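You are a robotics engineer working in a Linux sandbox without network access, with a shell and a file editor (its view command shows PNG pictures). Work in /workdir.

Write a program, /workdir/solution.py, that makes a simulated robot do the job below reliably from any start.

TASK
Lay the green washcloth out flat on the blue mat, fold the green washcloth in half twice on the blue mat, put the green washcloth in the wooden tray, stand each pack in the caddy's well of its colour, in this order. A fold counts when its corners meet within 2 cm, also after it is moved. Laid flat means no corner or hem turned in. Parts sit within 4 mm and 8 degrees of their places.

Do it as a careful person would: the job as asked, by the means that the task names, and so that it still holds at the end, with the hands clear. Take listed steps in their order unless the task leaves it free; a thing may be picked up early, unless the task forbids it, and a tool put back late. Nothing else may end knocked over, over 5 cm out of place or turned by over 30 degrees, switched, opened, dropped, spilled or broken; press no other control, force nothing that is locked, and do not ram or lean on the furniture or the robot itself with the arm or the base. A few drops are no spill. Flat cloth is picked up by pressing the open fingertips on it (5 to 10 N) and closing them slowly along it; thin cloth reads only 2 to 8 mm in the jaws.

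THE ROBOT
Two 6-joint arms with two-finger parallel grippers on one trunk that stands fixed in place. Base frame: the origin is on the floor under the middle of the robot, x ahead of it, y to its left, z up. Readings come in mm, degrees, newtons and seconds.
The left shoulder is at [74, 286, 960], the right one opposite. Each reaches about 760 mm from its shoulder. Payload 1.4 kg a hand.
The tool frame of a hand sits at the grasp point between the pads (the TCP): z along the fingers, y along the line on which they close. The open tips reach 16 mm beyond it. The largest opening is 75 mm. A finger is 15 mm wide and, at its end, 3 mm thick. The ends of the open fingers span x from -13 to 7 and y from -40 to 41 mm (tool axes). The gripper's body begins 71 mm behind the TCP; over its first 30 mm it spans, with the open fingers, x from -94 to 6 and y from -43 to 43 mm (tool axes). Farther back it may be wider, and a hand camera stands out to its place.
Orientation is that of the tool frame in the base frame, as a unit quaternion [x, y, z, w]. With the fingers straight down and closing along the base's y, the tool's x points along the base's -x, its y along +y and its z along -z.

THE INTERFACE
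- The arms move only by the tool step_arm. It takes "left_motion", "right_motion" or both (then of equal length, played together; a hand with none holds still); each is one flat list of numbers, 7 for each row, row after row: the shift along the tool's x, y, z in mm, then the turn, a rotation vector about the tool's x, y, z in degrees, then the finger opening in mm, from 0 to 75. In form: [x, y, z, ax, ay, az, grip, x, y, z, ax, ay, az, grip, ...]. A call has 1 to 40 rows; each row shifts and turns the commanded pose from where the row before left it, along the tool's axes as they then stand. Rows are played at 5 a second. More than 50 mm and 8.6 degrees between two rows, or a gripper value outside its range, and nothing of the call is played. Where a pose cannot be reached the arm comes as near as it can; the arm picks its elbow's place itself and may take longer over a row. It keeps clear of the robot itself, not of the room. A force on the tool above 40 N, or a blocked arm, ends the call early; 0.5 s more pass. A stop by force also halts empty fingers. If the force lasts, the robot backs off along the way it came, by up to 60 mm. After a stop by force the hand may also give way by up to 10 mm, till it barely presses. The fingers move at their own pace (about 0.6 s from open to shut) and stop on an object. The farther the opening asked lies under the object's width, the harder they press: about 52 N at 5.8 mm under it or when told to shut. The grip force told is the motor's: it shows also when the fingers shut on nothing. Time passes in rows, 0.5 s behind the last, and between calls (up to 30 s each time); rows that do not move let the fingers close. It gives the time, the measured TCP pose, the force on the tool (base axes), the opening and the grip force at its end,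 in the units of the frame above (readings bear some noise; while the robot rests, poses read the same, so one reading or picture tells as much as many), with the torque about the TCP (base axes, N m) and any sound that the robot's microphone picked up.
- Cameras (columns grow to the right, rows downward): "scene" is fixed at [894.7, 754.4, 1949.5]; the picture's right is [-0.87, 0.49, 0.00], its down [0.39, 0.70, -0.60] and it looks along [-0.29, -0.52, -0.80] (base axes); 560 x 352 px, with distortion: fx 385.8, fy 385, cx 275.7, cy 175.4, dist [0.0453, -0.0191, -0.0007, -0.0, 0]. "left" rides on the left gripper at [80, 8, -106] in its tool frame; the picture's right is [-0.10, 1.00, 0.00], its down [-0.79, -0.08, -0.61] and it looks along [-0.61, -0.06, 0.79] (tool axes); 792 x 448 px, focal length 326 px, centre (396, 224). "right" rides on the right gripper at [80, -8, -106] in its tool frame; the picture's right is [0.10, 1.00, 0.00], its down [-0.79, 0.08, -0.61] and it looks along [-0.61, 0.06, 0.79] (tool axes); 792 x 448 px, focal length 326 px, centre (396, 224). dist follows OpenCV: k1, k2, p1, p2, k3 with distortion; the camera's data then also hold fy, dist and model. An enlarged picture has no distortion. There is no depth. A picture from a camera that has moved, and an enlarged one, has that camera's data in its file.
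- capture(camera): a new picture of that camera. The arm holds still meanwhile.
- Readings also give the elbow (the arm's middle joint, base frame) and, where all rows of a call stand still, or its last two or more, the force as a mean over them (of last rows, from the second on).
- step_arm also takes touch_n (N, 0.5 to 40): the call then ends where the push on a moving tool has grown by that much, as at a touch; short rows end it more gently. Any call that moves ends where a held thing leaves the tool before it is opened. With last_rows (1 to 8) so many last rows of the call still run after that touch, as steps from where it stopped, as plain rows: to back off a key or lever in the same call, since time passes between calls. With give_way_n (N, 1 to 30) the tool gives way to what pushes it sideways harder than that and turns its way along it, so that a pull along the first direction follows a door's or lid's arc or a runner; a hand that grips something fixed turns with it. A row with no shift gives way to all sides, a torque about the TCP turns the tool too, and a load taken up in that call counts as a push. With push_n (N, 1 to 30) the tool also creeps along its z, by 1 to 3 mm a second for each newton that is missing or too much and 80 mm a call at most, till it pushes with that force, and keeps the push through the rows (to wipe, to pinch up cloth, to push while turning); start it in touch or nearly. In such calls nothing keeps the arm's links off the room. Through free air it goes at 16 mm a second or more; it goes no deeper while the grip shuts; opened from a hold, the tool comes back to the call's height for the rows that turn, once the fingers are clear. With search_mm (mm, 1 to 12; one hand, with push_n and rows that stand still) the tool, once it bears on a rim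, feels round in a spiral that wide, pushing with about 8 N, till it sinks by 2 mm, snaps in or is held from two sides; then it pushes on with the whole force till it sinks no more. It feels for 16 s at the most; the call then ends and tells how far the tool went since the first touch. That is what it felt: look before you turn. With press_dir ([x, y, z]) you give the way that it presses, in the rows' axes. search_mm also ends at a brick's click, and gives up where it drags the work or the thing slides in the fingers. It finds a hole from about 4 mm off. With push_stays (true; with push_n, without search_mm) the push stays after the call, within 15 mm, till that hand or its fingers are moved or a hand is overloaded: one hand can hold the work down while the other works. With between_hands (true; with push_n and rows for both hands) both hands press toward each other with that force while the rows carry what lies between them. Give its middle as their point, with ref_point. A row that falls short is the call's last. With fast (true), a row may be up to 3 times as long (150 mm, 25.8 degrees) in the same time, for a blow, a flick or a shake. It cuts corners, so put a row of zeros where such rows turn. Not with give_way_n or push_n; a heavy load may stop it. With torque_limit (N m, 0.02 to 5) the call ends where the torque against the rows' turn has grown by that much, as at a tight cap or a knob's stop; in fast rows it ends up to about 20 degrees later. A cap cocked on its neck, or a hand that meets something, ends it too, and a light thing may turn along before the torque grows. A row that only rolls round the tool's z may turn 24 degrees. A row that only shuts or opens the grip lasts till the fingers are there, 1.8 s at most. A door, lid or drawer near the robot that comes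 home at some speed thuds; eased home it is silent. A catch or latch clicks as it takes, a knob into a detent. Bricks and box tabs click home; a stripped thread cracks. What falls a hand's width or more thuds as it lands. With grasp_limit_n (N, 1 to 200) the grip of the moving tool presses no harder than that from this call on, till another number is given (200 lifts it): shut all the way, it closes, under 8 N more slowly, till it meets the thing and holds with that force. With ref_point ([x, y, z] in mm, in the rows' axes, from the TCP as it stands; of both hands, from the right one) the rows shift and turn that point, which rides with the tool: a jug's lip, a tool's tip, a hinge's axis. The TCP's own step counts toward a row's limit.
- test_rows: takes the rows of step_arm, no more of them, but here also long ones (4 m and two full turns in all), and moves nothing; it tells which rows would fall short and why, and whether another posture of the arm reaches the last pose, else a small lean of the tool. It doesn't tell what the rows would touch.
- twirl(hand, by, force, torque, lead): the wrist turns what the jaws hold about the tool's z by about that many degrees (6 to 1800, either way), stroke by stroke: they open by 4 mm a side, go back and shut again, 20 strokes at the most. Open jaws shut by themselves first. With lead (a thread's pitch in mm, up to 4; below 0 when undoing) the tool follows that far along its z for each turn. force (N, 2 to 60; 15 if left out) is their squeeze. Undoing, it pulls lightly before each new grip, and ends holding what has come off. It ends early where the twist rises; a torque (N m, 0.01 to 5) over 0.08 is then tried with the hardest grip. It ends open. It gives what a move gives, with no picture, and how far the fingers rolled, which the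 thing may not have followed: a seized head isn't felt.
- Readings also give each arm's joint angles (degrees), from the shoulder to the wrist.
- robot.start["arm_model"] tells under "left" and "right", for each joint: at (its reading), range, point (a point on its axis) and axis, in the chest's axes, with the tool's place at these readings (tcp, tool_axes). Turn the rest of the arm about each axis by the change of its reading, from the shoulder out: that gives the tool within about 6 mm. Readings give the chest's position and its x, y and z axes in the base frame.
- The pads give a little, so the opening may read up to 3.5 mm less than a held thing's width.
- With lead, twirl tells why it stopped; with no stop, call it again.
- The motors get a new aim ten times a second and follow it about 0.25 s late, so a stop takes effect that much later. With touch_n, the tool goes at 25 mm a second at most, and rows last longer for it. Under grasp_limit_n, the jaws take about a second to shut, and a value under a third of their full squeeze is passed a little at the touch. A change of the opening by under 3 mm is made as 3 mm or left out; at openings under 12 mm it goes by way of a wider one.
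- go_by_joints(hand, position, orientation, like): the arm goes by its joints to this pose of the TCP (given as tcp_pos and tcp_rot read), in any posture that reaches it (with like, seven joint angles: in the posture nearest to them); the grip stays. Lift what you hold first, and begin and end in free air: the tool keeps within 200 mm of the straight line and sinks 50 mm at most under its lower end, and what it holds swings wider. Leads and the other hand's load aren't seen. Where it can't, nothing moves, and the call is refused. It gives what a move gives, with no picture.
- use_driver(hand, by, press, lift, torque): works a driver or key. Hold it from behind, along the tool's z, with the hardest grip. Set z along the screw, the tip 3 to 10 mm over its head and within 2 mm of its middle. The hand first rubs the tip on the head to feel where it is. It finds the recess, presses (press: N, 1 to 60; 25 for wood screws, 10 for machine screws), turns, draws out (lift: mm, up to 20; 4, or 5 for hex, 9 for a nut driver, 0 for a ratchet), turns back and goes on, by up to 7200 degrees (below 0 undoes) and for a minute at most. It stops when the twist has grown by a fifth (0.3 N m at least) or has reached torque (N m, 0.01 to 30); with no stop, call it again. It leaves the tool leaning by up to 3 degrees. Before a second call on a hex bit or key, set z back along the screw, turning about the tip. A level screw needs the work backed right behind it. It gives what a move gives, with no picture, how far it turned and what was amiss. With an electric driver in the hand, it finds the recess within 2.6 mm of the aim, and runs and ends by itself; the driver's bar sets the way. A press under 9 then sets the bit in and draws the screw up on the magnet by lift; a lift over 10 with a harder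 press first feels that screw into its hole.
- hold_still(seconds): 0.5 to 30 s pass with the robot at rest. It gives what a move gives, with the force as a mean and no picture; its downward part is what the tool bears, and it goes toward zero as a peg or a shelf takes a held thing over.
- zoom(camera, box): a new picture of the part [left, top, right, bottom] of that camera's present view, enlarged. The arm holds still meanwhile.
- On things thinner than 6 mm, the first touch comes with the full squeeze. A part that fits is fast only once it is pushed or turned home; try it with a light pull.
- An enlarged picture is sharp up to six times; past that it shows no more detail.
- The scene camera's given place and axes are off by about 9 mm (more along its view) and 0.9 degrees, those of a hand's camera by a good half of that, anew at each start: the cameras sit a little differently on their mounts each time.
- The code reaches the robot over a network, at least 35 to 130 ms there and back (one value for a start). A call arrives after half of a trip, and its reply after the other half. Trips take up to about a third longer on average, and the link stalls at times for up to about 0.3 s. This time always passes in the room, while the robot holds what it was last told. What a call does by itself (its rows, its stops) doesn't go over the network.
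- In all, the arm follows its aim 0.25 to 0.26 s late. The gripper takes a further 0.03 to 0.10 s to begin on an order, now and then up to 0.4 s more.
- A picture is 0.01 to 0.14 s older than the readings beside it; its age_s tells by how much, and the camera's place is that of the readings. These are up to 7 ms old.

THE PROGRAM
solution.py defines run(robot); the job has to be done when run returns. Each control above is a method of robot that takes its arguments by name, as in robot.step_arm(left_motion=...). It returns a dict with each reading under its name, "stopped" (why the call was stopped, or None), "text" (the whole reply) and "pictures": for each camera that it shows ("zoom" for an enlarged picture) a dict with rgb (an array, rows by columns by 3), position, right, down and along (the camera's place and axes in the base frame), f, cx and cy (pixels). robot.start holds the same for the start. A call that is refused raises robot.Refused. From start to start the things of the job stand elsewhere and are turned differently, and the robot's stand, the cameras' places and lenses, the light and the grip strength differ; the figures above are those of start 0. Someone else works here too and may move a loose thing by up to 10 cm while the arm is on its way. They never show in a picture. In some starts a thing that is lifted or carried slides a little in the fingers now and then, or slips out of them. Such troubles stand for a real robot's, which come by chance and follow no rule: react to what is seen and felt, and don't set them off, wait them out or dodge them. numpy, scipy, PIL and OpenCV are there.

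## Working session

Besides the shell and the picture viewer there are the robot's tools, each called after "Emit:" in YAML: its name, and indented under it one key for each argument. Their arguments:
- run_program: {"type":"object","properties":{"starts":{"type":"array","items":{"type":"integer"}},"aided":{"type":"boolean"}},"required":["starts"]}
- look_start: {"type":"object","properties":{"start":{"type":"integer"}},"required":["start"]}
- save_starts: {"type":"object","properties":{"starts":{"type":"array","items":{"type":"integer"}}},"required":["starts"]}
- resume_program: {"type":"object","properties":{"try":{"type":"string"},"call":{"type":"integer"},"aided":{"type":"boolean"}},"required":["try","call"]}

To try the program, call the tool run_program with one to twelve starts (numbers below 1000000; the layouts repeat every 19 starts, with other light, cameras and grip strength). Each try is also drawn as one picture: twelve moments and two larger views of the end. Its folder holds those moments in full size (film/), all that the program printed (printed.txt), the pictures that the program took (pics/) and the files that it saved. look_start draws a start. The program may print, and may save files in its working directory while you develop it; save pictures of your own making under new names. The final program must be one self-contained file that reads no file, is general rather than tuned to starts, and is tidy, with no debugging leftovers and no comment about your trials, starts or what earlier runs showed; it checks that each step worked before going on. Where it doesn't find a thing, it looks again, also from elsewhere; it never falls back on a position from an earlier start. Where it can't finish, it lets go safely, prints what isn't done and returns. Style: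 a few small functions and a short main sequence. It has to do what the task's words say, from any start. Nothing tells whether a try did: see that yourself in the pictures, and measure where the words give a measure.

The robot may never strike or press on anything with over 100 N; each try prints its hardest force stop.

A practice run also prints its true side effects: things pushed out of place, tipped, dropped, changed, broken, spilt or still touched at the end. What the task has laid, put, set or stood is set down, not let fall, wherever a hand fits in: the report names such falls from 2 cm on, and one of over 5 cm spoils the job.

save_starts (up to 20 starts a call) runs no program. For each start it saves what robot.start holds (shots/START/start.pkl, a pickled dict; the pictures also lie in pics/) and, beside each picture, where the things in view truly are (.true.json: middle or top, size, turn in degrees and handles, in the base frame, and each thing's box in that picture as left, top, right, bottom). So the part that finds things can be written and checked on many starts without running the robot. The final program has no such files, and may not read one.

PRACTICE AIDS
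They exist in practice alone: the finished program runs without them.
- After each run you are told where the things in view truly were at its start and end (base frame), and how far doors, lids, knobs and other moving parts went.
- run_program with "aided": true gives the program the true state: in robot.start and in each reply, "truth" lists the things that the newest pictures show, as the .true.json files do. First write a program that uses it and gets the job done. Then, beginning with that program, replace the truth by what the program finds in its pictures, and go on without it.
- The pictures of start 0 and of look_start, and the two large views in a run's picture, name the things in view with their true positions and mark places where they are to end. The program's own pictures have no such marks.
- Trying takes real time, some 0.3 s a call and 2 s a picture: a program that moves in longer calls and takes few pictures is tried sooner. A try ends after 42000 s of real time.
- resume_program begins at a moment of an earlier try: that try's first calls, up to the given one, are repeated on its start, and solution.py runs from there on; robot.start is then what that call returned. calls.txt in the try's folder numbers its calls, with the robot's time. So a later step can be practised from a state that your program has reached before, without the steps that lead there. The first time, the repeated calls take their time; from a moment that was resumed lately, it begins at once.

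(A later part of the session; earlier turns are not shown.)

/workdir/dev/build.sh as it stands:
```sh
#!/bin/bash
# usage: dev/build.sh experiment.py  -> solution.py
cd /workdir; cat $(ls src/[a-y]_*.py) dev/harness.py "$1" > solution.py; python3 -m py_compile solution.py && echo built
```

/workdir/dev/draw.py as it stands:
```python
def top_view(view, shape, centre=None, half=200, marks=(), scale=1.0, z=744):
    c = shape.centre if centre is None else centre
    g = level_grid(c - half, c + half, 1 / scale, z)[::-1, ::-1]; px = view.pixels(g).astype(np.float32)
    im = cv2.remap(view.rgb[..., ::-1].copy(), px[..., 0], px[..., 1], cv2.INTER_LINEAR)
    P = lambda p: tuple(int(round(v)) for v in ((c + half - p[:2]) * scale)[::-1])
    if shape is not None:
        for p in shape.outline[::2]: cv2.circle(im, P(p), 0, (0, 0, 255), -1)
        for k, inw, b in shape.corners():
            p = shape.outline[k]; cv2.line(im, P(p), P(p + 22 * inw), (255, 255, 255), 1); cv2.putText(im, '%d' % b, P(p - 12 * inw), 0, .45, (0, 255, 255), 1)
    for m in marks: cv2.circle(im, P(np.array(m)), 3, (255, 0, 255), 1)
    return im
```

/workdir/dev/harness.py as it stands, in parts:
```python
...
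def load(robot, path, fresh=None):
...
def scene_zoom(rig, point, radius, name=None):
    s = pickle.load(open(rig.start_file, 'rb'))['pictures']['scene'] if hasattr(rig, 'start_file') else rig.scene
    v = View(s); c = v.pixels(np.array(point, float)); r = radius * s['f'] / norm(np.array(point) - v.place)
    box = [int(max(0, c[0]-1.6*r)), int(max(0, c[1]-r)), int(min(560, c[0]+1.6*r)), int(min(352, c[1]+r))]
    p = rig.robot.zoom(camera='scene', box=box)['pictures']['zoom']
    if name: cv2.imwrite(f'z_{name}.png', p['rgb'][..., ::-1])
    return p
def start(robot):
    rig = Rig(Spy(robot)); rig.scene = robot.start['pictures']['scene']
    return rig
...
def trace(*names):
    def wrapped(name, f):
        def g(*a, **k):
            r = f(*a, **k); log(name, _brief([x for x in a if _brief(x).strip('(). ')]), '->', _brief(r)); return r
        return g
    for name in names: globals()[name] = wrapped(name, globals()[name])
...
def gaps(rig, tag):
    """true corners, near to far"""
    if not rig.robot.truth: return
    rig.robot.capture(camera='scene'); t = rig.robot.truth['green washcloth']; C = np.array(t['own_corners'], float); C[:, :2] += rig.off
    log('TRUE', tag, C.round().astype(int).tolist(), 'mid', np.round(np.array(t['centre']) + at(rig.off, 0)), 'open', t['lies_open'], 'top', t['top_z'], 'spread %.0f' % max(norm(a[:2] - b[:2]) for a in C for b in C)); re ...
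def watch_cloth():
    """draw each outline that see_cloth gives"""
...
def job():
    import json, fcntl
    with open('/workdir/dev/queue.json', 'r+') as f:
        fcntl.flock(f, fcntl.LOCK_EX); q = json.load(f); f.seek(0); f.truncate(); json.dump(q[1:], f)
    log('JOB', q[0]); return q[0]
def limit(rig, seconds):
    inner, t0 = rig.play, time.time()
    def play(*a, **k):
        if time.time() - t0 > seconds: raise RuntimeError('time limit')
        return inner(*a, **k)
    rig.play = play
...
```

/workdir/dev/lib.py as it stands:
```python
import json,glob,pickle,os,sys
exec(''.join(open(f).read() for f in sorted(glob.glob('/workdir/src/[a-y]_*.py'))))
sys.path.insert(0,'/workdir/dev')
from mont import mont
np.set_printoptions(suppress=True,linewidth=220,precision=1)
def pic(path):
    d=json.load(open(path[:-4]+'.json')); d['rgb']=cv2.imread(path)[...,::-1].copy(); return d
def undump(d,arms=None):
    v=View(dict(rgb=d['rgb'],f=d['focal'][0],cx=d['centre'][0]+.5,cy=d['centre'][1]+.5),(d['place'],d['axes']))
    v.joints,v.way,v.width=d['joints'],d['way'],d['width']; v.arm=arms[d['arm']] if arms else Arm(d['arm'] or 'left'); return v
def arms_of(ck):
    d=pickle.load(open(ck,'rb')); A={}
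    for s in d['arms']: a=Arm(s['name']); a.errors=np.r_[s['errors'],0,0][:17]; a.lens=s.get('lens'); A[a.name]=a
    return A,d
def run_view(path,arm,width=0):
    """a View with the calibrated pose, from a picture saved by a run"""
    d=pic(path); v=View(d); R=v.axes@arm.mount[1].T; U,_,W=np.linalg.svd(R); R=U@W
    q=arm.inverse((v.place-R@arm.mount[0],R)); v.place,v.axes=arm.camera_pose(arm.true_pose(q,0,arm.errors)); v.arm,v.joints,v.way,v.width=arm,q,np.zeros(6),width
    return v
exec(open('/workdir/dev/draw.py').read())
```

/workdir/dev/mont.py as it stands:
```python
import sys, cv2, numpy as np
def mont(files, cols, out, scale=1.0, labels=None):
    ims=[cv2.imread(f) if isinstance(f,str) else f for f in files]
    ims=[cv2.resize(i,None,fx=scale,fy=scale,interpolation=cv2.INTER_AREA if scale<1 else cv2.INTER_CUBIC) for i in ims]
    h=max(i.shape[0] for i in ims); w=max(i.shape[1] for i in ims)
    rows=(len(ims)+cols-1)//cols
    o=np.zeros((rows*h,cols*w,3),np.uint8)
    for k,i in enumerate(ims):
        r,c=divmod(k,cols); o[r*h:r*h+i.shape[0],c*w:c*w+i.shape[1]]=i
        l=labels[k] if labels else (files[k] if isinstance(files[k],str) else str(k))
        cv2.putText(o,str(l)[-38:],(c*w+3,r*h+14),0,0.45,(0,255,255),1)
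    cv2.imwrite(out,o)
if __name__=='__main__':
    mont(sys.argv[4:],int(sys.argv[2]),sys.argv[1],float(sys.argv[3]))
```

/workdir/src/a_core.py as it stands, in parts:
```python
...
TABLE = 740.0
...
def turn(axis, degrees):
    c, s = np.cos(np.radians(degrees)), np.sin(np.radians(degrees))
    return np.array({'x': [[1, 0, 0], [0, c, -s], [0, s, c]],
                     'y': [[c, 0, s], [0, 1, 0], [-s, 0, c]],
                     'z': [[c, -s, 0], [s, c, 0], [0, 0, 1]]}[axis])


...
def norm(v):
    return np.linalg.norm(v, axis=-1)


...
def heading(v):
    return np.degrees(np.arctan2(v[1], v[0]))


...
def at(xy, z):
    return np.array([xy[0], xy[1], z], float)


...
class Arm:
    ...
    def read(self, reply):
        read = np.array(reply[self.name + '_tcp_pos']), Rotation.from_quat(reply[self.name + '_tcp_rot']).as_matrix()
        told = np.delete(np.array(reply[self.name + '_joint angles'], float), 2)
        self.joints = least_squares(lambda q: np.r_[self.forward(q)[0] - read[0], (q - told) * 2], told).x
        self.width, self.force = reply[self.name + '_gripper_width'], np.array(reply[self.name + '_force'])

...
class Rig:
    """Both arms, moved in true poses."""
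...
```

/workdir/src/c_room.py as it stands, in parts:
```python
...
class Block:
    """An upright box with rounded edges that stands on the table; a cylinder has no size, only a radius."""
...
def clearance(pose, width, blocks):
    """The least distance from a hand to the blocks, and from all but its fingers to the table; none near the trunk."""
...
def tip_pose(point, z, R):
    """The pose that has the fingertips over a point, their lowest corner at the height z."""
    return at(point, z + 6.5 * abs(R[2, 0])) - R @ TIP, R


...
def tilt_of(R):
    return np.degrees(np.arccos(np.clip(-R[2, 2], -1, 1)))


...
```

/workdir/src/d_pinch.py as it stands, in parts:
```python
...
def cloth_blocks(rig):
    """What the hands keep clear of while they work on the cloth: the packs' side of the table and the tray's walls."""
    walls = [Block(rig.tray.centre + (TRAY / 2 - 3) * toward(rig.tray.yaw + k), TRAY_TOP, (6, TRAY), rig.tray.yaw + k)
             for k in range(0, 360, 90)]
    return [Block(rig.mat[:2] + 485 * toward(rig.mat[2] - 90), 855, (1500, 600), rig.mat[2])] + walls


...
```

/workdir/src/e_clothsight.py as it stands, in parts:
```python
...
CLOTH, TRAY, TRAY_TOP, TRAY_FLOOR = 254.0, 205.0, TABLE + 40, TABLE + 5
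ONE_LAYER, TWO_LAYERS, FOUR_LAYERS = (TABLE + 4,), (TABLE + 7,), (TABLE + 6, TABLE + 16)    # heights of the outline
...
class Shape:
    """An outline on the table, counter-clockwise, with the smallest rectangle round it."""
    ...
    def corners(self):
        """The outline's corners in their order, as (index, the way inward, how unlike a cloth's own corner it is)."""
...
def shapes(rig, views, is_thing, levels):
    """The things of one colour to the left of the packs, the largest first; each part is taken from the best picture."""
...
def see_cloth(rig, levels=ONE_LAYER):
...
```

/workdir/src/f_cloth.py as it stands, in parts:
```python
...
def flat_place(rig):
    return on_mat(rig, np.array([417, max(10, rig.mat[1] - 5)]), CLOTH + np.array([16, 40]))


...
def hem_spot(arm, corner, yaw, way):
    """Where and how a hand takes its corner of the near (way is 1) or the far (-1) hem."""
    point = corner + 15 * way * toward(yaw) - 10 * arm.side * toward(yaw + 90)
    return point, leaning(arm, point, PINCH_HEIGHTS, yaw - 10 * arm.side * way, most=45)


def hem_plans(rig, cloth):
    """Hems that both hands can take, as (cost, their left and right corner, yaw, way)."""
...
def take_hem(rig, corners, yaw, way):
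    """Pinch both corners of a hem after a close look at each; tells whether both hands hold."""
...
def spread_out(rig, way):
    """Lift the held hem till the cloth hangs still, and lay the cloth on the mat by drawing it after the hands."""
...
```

View /tmp/m.png

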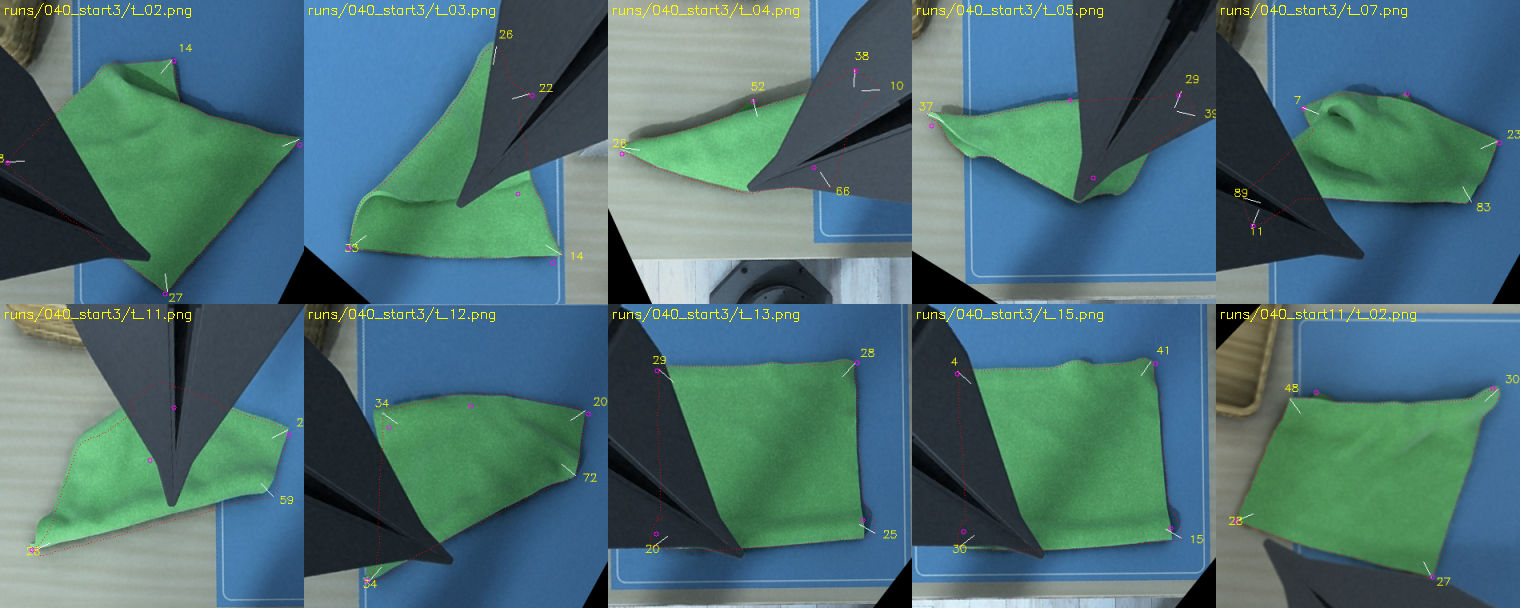

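```bash
cd /workdir; grep -B1 "^SEE 13" runs/040_start3/log.txt | head -1 | cut -c1-60
cat > dev/e26.py <<'E'
watch_cloth(); trace('take_hem','pinch')
def run(robot):
    global carry_hem
    j=job(); rig,_=load(robot,j['ck'],fresh=j['n']); limit(rig,700)
    rig.scene=pickle.load(open('/workdir/shots/%d/start.pkl'%j['start'],'rb'))['pictures']['scene']
    inner=carry_hem; k=[0]
    def stepwise(rig,span,way,stops,step=25.0,rest=1):
        for s in stops:
            ok=inner(rig,span,way,[s],step,rest if s is stops[-1] else 1); k[0]+=1
            if k[0]>3: scene_zoom(rig,at(flat_place(rig)-[60,0],830),170,'%02d'%k[0])
            gaps(rig,'stop %s %d'%(s[0].round(),s[2]))
        return ok
    carry_hem=stepwise
    c=see_cloth(rig); plan=min(hem_plans(rig,c),key=lambda p:p[0]); take_hem(rig,*plan[1:]); spread_out(rig,plan[-1]); see_cloth(rig)
E
dev/build.sh dev/e26.py
cat > /tmp/f.py <<'E'
exec(open('/workdir/dev/lib.py').read())
def rig_of(run):
    A,d=arms_of(sorted(glob.glob(run+'/ck_lay_flat1.pkl'))[0]); rig=Rig.__new__(Rig); rig.__dict__.update(d['rig']); rig.left,rig.right=rig.arms=A['left'],A['right']
    t=rig.tray; rig.tray=Shape.__new__(Shape); rig.tray.__dict__.update(t); w=rig.wall; rig.wall=Block([0,0],0); rig.wall.__dict__.update(w); return rig
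import inspect
open('/workdir/dev/lib.py','a').write('\n'+inspect.getsource(rig_of))
for run in ('runs/040_start3','runs/040_start11'):
    rig=rig_of(run); fs=sorted(glob.glob(run+'/pics/*.png')); sc=[i for i,f in enumerate(fs) if 'scene' in f][2]
    vs=[run_view(f,rig.left,w) for f,w in zip(fs[sc+1:sc+3],(0,75))]; c=shapes(rig,vs,is_cloth,ONE_LAYER)[0]; print(c.centre,c.area/CLOTH**2)
    for (i,_,b1),(j,_,b2) in itertools.permutations(c.corners(),2):
        hem=np.roll(c.outline,-i,0)[:(j-i)%len(c.outline)+1]; axes=turn('z',heading(hem[-1]-hem[0]))[:2,:2]
        if len(hem)>160: continue
        way=1 if axes[0,1]>0 else -1; yaw,corners=heading(way*axes[:,1]),hem[[0,-1]][::way]
        spots=[hem_spot(a,k,yaw,way) for a,k in zip(rig.arms,corners)]
        print(corners.round().tolist(),way,'yaw %.0f len %d chord %.0f bow %.0f out %.0f blunt %d %d'%(yaw,2*len(hem),norm(hem[-1]-hem[0]),np.abs((hem-hem[0])@axes[:,1]).max(),np.abs((c.outline-(hem[0]+hem[-1])/2)@axes[:,0]).max()-127,b1,b2),[R is not None and (round(tilt_of(R)),round(clearance(tip_pose(p,TABLE,R),48,cloth_blocks(rig)))) for p,R in spots])
E
python3 /tmp/f.py
```

```text
  #245 t=534.0 rt=0.5 capture  {'camera': 'left'}
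built
[534.3 141.3] 0.843524715897163
[[361.0, 123.0], [552.0, -42.0]] 1 yaw 49 len 258 chord 252 bow 3 out 12 blunt 28 20 [(0, 78), (24, -24)]
[[648.0, 118.0], [552.0, -42.0]] -1 yaw -31 len 214 chord 186 bow 38 out 77 blunt 20 15 [(27, 58), False]
[[520.0, 322.0], [648.0, 118.0]] -1 yaw 32 len 262 chord 241 bow 38 out 78 blunt 15 27 [(0, 50), False]
[[520.0, 322.0], [361.0, 123.0]] 1 yaw -39 len 262 chord 255 bow 7 out 12 blunt 27 28 [(0, 45), False]
[404.   -3.8] 0.7766826187354029
[[253.0, -83.0], [489.0, -167.0]] 1 yaw 70 len 260 chord 250 bow 7 out 17 blunt 37 31 [(3, 73), (0, 32)]
[[476.0, 93.0], [489.0, -167.0]] -1 yaw 3 len 276 chord 260 bow 14 out 78 blunt 31 54 [(0, 12), (0, 69)]
[[323.0, 160.0], [476.0, 93.0]] -1 yaw 66 len 174 chord 167 bow 4 out 73 blunt 54 24 [(0, 75), (21, 33)]
[[323.0, 160.0], [253.0, -83.0]] 1 yaw -16 len 262 chord 253 bow 7 out 19 blunt 24 37 [(0, 38), (0, -100)]
```

```bash
cd /workdir && wc -l src/*.py dev/harness.py
```

```text
   414 src/a_core.py
   181 src/b_calib.py
    91 src/c_room.py
    89 src/c_sight.py
   115 src/d_pinch.py
   201 src/e_clothsight.py
   321 src/f_cloth.py
   218 src/g_packsight.py
   277 src/h_packs.py
    29 src/i_main.py
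   134 dev/harness.py
  2070 total
```

```bash
cd /workdir && cat src/f_cloth.py
```

```text
# ---------------------------------------------------------------- laying the cloth flat

CORNER_INSET, HEM_SPAN = 22.0, 192.0
LAY = [(280, 285), (305, 262)], [(255, 220), (140, 120), (55, 46), (15, 20), (15, 10)]


def flat_place(rig):
    return on_mat(rig, np.array([417, max(10, rig.mat[1] - 5)]), CLOTH + np.array([16, 40]))


def is_square(cloth):
    tips = cloth.tips()
    sides, diagonals = (norm(tips - np.roll(tips, k, 0)) for k in (1, 2))
    return cloth.area > 0.965 * CLOTH ** 2 and sides.min() > CLOTH - 12 and diagonals.min() > 1.35 * CLOTH


def lies_flat(rig, cloth):
    """Whether the cloth is a whole square, laid where and how the folds need it."""
    return (is_square(cloth) and abs(cloth.yaw - rig.mat[2]) < 9 and norm(cloth.centre - flat_place(rig)) < 40
            and off_mat(rig, cloth.outline) < 0)


def off_mat(rig, points):
    """How far the farthest of the points lies beyond the mat's edge."""
    return (np.abs((points - rig.mat[:2]) @ turn('z', rig.mat[2])[:2, :2]) - MAT_SIZE / 2).max()


def hem_spot(arm, corner, yaw, way):
    """Where and how a hand takes its corner of the near (way is 1) or the far (-1) hem."""
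    point = corner + 15 * way * toward(yaw) - 10 * arm.side * toward(yaw + 90)
    return point, leaning(arm, point, PINCH_HEIGHTS, yaw - 10 * arm.side * way, most=45)


def hem_plans(rig, cloth):
    """Hems that both hands can take, as (cost, their left and right corner, yaw, way)."""
    blocks = cloth_blocks(rig)
    for (i, _, blunt), (j, _, blunter) in itertools.permutations(cloth.corners(), 2):
        hem = np.roll(cloth.outline, -i, 0)[:(j - i) % len(cloth.outline) + 1]
        axes = turn('z', heading(hem[-1] - hem[0]))[:2, :2]
        chord, bow = norm(hem[-1] - hem[0]), np.abs((hem - hem[0]) @ axes[:, 1]).max()
        sticks_out = np.abs((cloth.outline - (hem[0] + hem[-1]) / 2) @ axes[:, 0]).max() - CLOTH / 2
        way = 1 if axes[0, 1] > 0 else -1
        yaw, corners = heading(way * axes[:, 1]), hem[[0, -1]][::way]
        if not (236 < 2 * len(hem) < 285 and chord > 220 and bow < 30 and sticks_out < 32 and max(blunt, blunter) < 70):
            continue
        spots = [hem_spot(arm, corner, yaw, way) for arm, corner in zip(rig.arms, corners)]
        if abs(yaw) < 75 and all(R is not None and clearance(tip_pose(p, TABLE, R), 48, blocks) > 9 for p, R in spots):
            cost = blunt + blunter + bow + 2 * max(0, sticks_out - 8) + abs(yaw) / 3
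            yield cost + 0.6 * sum(tilt_of(R) for _, R in spots), corners, yaw, way


def take_hem(rig, corners, yaw, way):
    """Pinch both corners of a hem after a close look at each; tells whether both hands hold."""
    spots = {arm: hem_spot(arm, corner, yaw, way) for arm, corner in zip(rig.arms, corners)}
    hover(rig, spots, 48)
    for arm, corner in zip(rig.arms, corners):
        seen = free_corner(rig.look(arm), yaw + arm.side * (90 + 45 * way), corner, 45)
        if seen is not None:
            spots[arm] = spots[arm][0] + seen - corner, spots[arm][1]
    return pinch(rig, spots, corners.mean(0)) or set_down(rig, rig.arms)


def spread_out(rig, way):
    """Lift the held hem till the cloth hangs still, and lay the cloth on the mat by drawing it after the hands."""
    left, right = (arm.tip[:2] for arm in rig.arms)
    start, turned, yaw = (left + right) / 2, heading(left - right) - 90, rig.mat[2]
    trail = way * toward(yaw)
    hem = flat_place(rig) - trail * CLOTH / 2
    lift = [(start + (hem + 150 * trail - start) * part, turned + wrap(yaw - turned) * part, 70 + 215 * part)
            for part in np.linspace(0, 1, 5)]
    hang, lay = ([(hem + trail * out, yaw, up) for out, up in stops] for stops in LAY)
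    if not (carry_hem(rig, HEM_SPAN, way, lift + hang, rest=6) and carry_hem(rig, HEM_SPAN, way, lay, 30)):
        return set_down(rig, rig.arms)
    let_go(rig, rig.arms, 40, hem)
    return True


def drag_plans(rig, cloth):
    """Ways to draw the cloth out by a corner, onto the mat or back off it, as (cost, hand, spot, last pose)."""
    blocks, place = cloth_blocks(rig), flat_place(rig)
    goals = ((place + [48, -70], 0), (np.array([max(340, rig.mat[0] - 110), rig.mat[1] + 400]), 25))
    grips = [(cloth.outline[k] + CORNER_INSET * inward, inward, blunt) for k, inward, blunt in cloth.corners()]
    grips += [(p + 25 * unit(cloth.centre - p), unit(cloth.centre - p), 130) for p in cloth.outline[::40]]
    for (point, inward, blunt), (goal, dearer), arm in itertools.product(grips, goals, rig.arms):
        if max(norm(point - arm.base[:2]), norm(goal - arm.base[:2])) > 720:
            continue
        against = abs(wrap(heading(goal - point) - heading(point - cloth.centre)))
        cost = blunt + dearer + 0.4 * against + 0.4 * max(0, 260 - norm(goal - point))
        for awkward, R in hand_poses(arm, point, PINCH_HEIGHTS, heading(inward), blocks, 50, 45, 180)[:1]:
            yaw = yaw_of(R) + np.clip(wrap(heading(point - goal) - heading(inward)), -45, 45)
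            for later, last in hand_poses(arm, goal, [TABLE + 12], yaw, blocks, 30, 90)[:1]:
                yield cost + 0.6 * awkward + 0.3 * later, arm, (point, R), tip_pose(goal, TABLE + 28, last)


def drag(rig, arm, spot, last, high):
    """Draw the cloth low over the table, where it springs open as it trails; a stack is first hung up."""
    hover(rig, {arm: spot}, 50)
    if not pinch(rig, {arm: spot}):
        return set_down(rig, [arm])
    point, R = spot
    way = np.linspace(at(point, TRAY_TOP), at(last[0], TRAY_TOP), 30)
    high = high or min(block.distance(way).min() for block in cloth_blocks(rig)[1:]) < 25
    if not (rig.move({arm: [tip_pose(point, TABLE + (240 if high else 28), R)]}) and rig.swing({arm: last}, 25, 0)):
        return set_down(rig, [arm])
    rig.move({arm: [shifted(arm.aim, -UP * 16)]}, rest=1)
    let_go(rig, [arm])
    return True


def lay_flat(rig):
    """Draw the cloth open by its corners until a hem can be taken, and lay it out by that; gives its outline."""
    chance, areas, lays = np.random.default_rng(0), [], 0
    for attempt in range(18):
        cloth = see_cloth(rig)
        if lies_flat(rig, cloth):
            return cloth
        if is_square(cloth) and attempt % 3 and slide(rig, cloth, flat_place(rig), rig.mat[2] - cloth.yaw):
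            continue

        def cheapest(plans):
            return min(plans, key=lambda plan: plan[0] + chance.normal(0, 5 * attempt), default=None)

        areas.append(cloth.area / CLOTH ** 2)
        plan = cheapest(hem_plans(rig, cloth)) if lays < 3 and areas[-1] > 0.55 else None
        lays = lays + 1 if plan else 0
        if plan:
            take_hem(rig, *plan[1:]) and spread_out(rig, plan[-1])
            continue
        plan = cheapest(drag_plans(rig, cloth))
        if plan:
            drag(rig, *plan[1:], high=areas[-1] < 0.33 or attempt % 3 == 2 and areas[-1] < 0.62)
    raise GiveUp('the washcloth could not be laid flat')


# ---------------------------------------------------------------- folding it and putting it away

FLAP = {'along': 50.0, 'inset': 20.0, 'foot': 29.0, 'aside': 2.0, 'still': True, 'lean': 50.0, 'rise': 78.0}


def take_exactly(rig, arm, cloth, corner, spot, width, still=None):
    """Pinch near a corner, which the hand's camera first checks from just above; tells whether the hand holds."""
    hover(rig, {arm: spot}, width)
    fit = realign(cloth, rig.look(arm), corner, 100)
    return fit is not None and pinch(rig, {arm: (spot[0] + fit[:2], spot[1])}, still) or set_down(rig, [arm])


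SKEW = [5.0, 0.5]


def fold_once(rig, cloth):
    """Hang the cloth up by its near corners, lay its free half away from the robot and bring them back onto the free hem."""
    yaw = cloth.yaw
    if not take_hem(rig, cloth.tips()[[3, 0]], yaw, 1):
        return False
    left, right = (arm.tip[:2] for arm in rig.arms)
    hem = (left + right) / 2

    def carry(*stops, step=25.0):
        return carry_hem(rig, norm(left - right), 1, [(hem + out * toward(yaw), yaw, up) for out, up in stops], step)

    if not carry((5, 120), (-25, 270), (-20, 240), (30, 195), (95, 135), (110, 100)):
        return set_down(rig, rig.arms)
    for stop in ((90, 82), (72, 70), (54, 62), (36, 58), (18, 56), (0, 56)):
        if not carry(stop):
            return set_down(rig, rig.arms)
        free = free_hem(rig, yaw)
        if free:
            break
    else:
        return spread_out(rig, 1) and False
    hem, yaw = free
    carry((36, 48))
    hem, yaw = free_hem(rig, yaw) or free
    hem, yaw = hem + SKEW[0] * toward(yaw + 90), yaw - SKEW[1] * np.degrees(SKEW[0] / 127)
    carry((21, 30), (11, 14), step=12)
    rig.settle(rig.arms, 1.5, 1)
    let_go(rig, rig.arms, 40, hem)
    return True


def free_hem(rig, yaw):
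    """The middle and the heading of the hem that lies under the two hands; None unless both its corners show."""
    left = free_corner(rig.look(rig.left), yaw + 135, rig.left.tip, 130)
    right = None if left is None else free_corner(rig.look(rig.right), yaw - 135, rig.right.tip, 130)
    if right is not None and abs(norm(left - right) - CLOTH) < 12:
        return (left + right) / 2, heading(left - right) - 90
    return None


def flap_plan(rig, right, left):
    """The better hand to carry a strip's near right corner onto its near left: (cost, hand, first spot, last spot)."""
    across, plans = unit(left - right), [(np.inf, None, None, None)]
    yaw = heading(across) - 90
    start = right + FLAP['along'] * toward(yaw) + FLAP['inset'] * across
    goal = left + (FLAP['along'] + FLAP['aside']) * toward(yaw) - FLAP['foot'] * across
    for arm in rig.arms:
        first = leaning(arm, start, PINCH_HEIGHTS, yaw, most=48)
        lasts = (turn('z', yaw) @ turn('x', -FLAP['lean']) @ facing(0, tilt) for tilt in range(0, 49, 3) if first is not None)
        for k, last in enumerate(lasts):
            if all(arm.reaches(tip_pose(goal, z, last)) for z in (TABLE + 15, TABLE + 100)):
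                if min(clearance(tip_pose(p, TABLE + 15, R), 48, cloth_blocks(rig)) for p, R in ((start, first), (goal, last))) > 9:
                    plans.append((max(3 * k, 1.2 * tilt_of(first)) + 8 * (arm is rig.right), arm, (start, first), (goal, last)))
                break
    return min(plans, key=lambda plan: plan[0])


def strip_places(rig, strip):
    """Where on the mat the strip could lie for its fold, as (cost, centre, yaw)."""
    for x, y, yaw in itertools.product((-140, -120, -100, -70, -40), range(-20, 51, 14), (-24, -12, 0, 12, 24)):
        box = rectangle(rig.mat[:2] + [x, y], strip.size, yaw)
        if off_mat(rig, box) < -5:
            effort = 12 + 0.05 * norm(box.mean(0) - strip.centre) + 0.1 * abs(yaw - strip.yaw)
            yield flap_plan(rig, box[0], box[3])[0] + effort, box.mean(0), yaw


def fold_again(rig, strip):
    """Carry the strip's right end over to its left, leaning the hand so that the flap springs open flat."""
    right, left = strip.tip(strip.yaw - 135), strip.tip(strip.yaw + 135)
    across = unit(left - right)
    cost, arm, spot, end = flap_plan(rig, right, left)
    cost = np.inf if off_mat(rig, strip.outline) > 2 else cost
    if cost > 22:
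        better, centre, yaw = min(strip_places(rig, strip), key=lambda place: place[0])
        if better < cost and slide(rig, strip, centre, yaw - strip.yaw):
            return False
    if arm is None or not take_exactly(rig, arm, strip, right, spot, 48, left if FLAP['still'] else None):
        return False
    first, (goal, last) = spot[1], end
    start = arm.tip[:2]

    def arc(parts, end):
        poses = []
        for part in parts:
            R = between((start, first), (start, last), part)[1]
            point = start + (end - start) * (1 - np.cos(np.pi * part)) / 2
            poses.append((at(point, TABLE + 18 + FLAP['rise'] * np.sin(np.pi * part)) - R @ TIP, R))
        return rig.move({arm: poses}, 15, rest=1) and holds(arm)

    if not arc(np.linspace(0.1, 0.8, 8), goal - 15 * across):
        return set_down(rig, [arm])
    fit = realign(strip, rig.look(arm), left, 100)
    arc([0.9, 1], goal if fit is None else goal + fit[:2])
    rig.settle([arm], 1.5, 1)
    slip_out(rig, arm, 36)
    return True


def tray_plans(rig, arm):
    """Ways to end with the pad inside the tray, as (cost, the way from the held corner across the pad, last pose)."""
    tray, blocks = rig.tray, cloth_blocks(rig)
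    for off, nearer, z in itertools.product(range(-45, 46, 5), (0, 12, 24), range(8, 42, 8)):
        yaw = arm.bearing(tray.centre) + off
        middle = tray.centre - toward(arm.bearing(tray.centre)) * nearer
        corners = (rectangle(middle, (120, 120), yaw + 45) - tray.centre) @ turn('z', tray.yaw)[:2, :2]
        room, point = TRAY / 2 - 5 - np.abs(corners).max(), middle - toward(yaw) * (85 - CORNER_INSET)
        R = leaning(arm, point, [TRAY_FLOOR + z], yaw, most=62) if room > 8 else None
        if R is not None and clearance(tip_pose(point, TRAY_FLOOR + z, R), 56, blocks) > 6:
            yield 0.8 * z + 0.6 * tilt_of(R) - room + 0.1 * abs(off), toward(yaw), tip_pose(point, TRAY_FLOOR + z, R)


def nearest_in_reach(arm, pose, most_tilt):
    for back in range(0, 300, 8):
        nearer = shifted(pose, -back * at(toward(arm.bearing(pose[0])), 0))
        R = leaning(arm, nearer[0] + nearer[1] @ TIP, [nearer[0][2]], yaw_of(pose[1]), int(tilt_of(pose[1])), most_tilt)
        if R is not None:
            return tip_pose(nearer[0] + nearer[1] @ TIP, nearer[0][2], R)
    return pose


def into_tray(rig, pad):
    """Squeeze the corner where the cloth's four corners lie, and lay the pad in the tray by drawing it back."""
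    arm, corner, inward = rig.left, pad.tip(pad.yaw + 135), toward(pad.yaw - 45)
    see_tray(rig)
    plan = min(tray_plans(rig, arm), key=lambda plan: plan[0], default=None)
    if plan is None:
        raise GiveUp('the wooden tray is out of reach')
    _, across, last = plan
    point = corner + 22 * inward
    grasps = [facing(pad.yaw - 45, tilt) for tilt in sorted(range(0, 40, 3), key=lambda tilt: abs(tilt - tilt_of(last[1])))]
    grasps = [R for R in grasps for poses in [[tip_pose(point, z, R) for z in PINCH_HEIGHTS]]
              if all(arm.reaches(pose) and clearance(pose, 72, cloth_blocks(rig)) > 9 for pose in poses)]
    if not grasps or not take_exactly(rig, arm, pad, corner, (point, grasps[0]), 72):
        return False
    lay = [nearest_in_reach(arm, shifted(last, at(across * out, up)), 66) for out, up in ((130, 165), (130, 115), (50, 35))]
    lift = [tip_pose(point + inward * out, TABLE + up, grasps[0]) for out, up in ((0, 50), (50, 180))]
    if not (rig.move({arm: lift}, 15) and holds(arm) and rig.swing({arm: lay[0]}, 20) and holds(arm)
            and rig.move({arm: lay[1:] + [last]}, 15, rest=1)):
        return set_down(rig, [arm])
    rig.set_grip([arm], 56, rows=4)
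    rig.move({arm: [shifted(arm.aim, UP * 12 - 15 * arm.aim[1][:, 2]), shifted(arm.aim, UP * 80 - 40 * arm.aim[1][:, 2])]}, 12)
    return True


def is_strip(rig, cloth):
    return cloth.fills([115, 240], [150, 288], 32)


def is_pad(rig, cloth):
    return cloth.fills(115, 158, 28)


def is_in_tray(rig, cloth):
    return cloth.fills(112, 165, 32) and norm(cloth.centre - rig.tray.centre) < 50


def put_cloth_away(rig):
    """Lay the cloth flat, fold it twice and put it in the tray; a step that fails is repeated, or all is begun anew."""
    steps = (fold_once, fold_again, into_tray)
    states = ((lies_flat, ONE_LAYER), (is_strip, TWO_LAYERS), (is_pad, FOUR_LAYERS), (is_in_tray, FOUR_LAYERS))
    done, cloth = 0, lay_flat(rig)
    for _ in range(14):
        went = steps[done](rig, cloth)
        done += went
        cloth = see_cloth(rig, states[done][1])
        if not states[done][0](rig, cloth):
            done, cloth = 0, lay_flat(rig)
        if done == len(steps):
            return
    raise GiveUp('the washcloth could not be folded and put in the tray')
```

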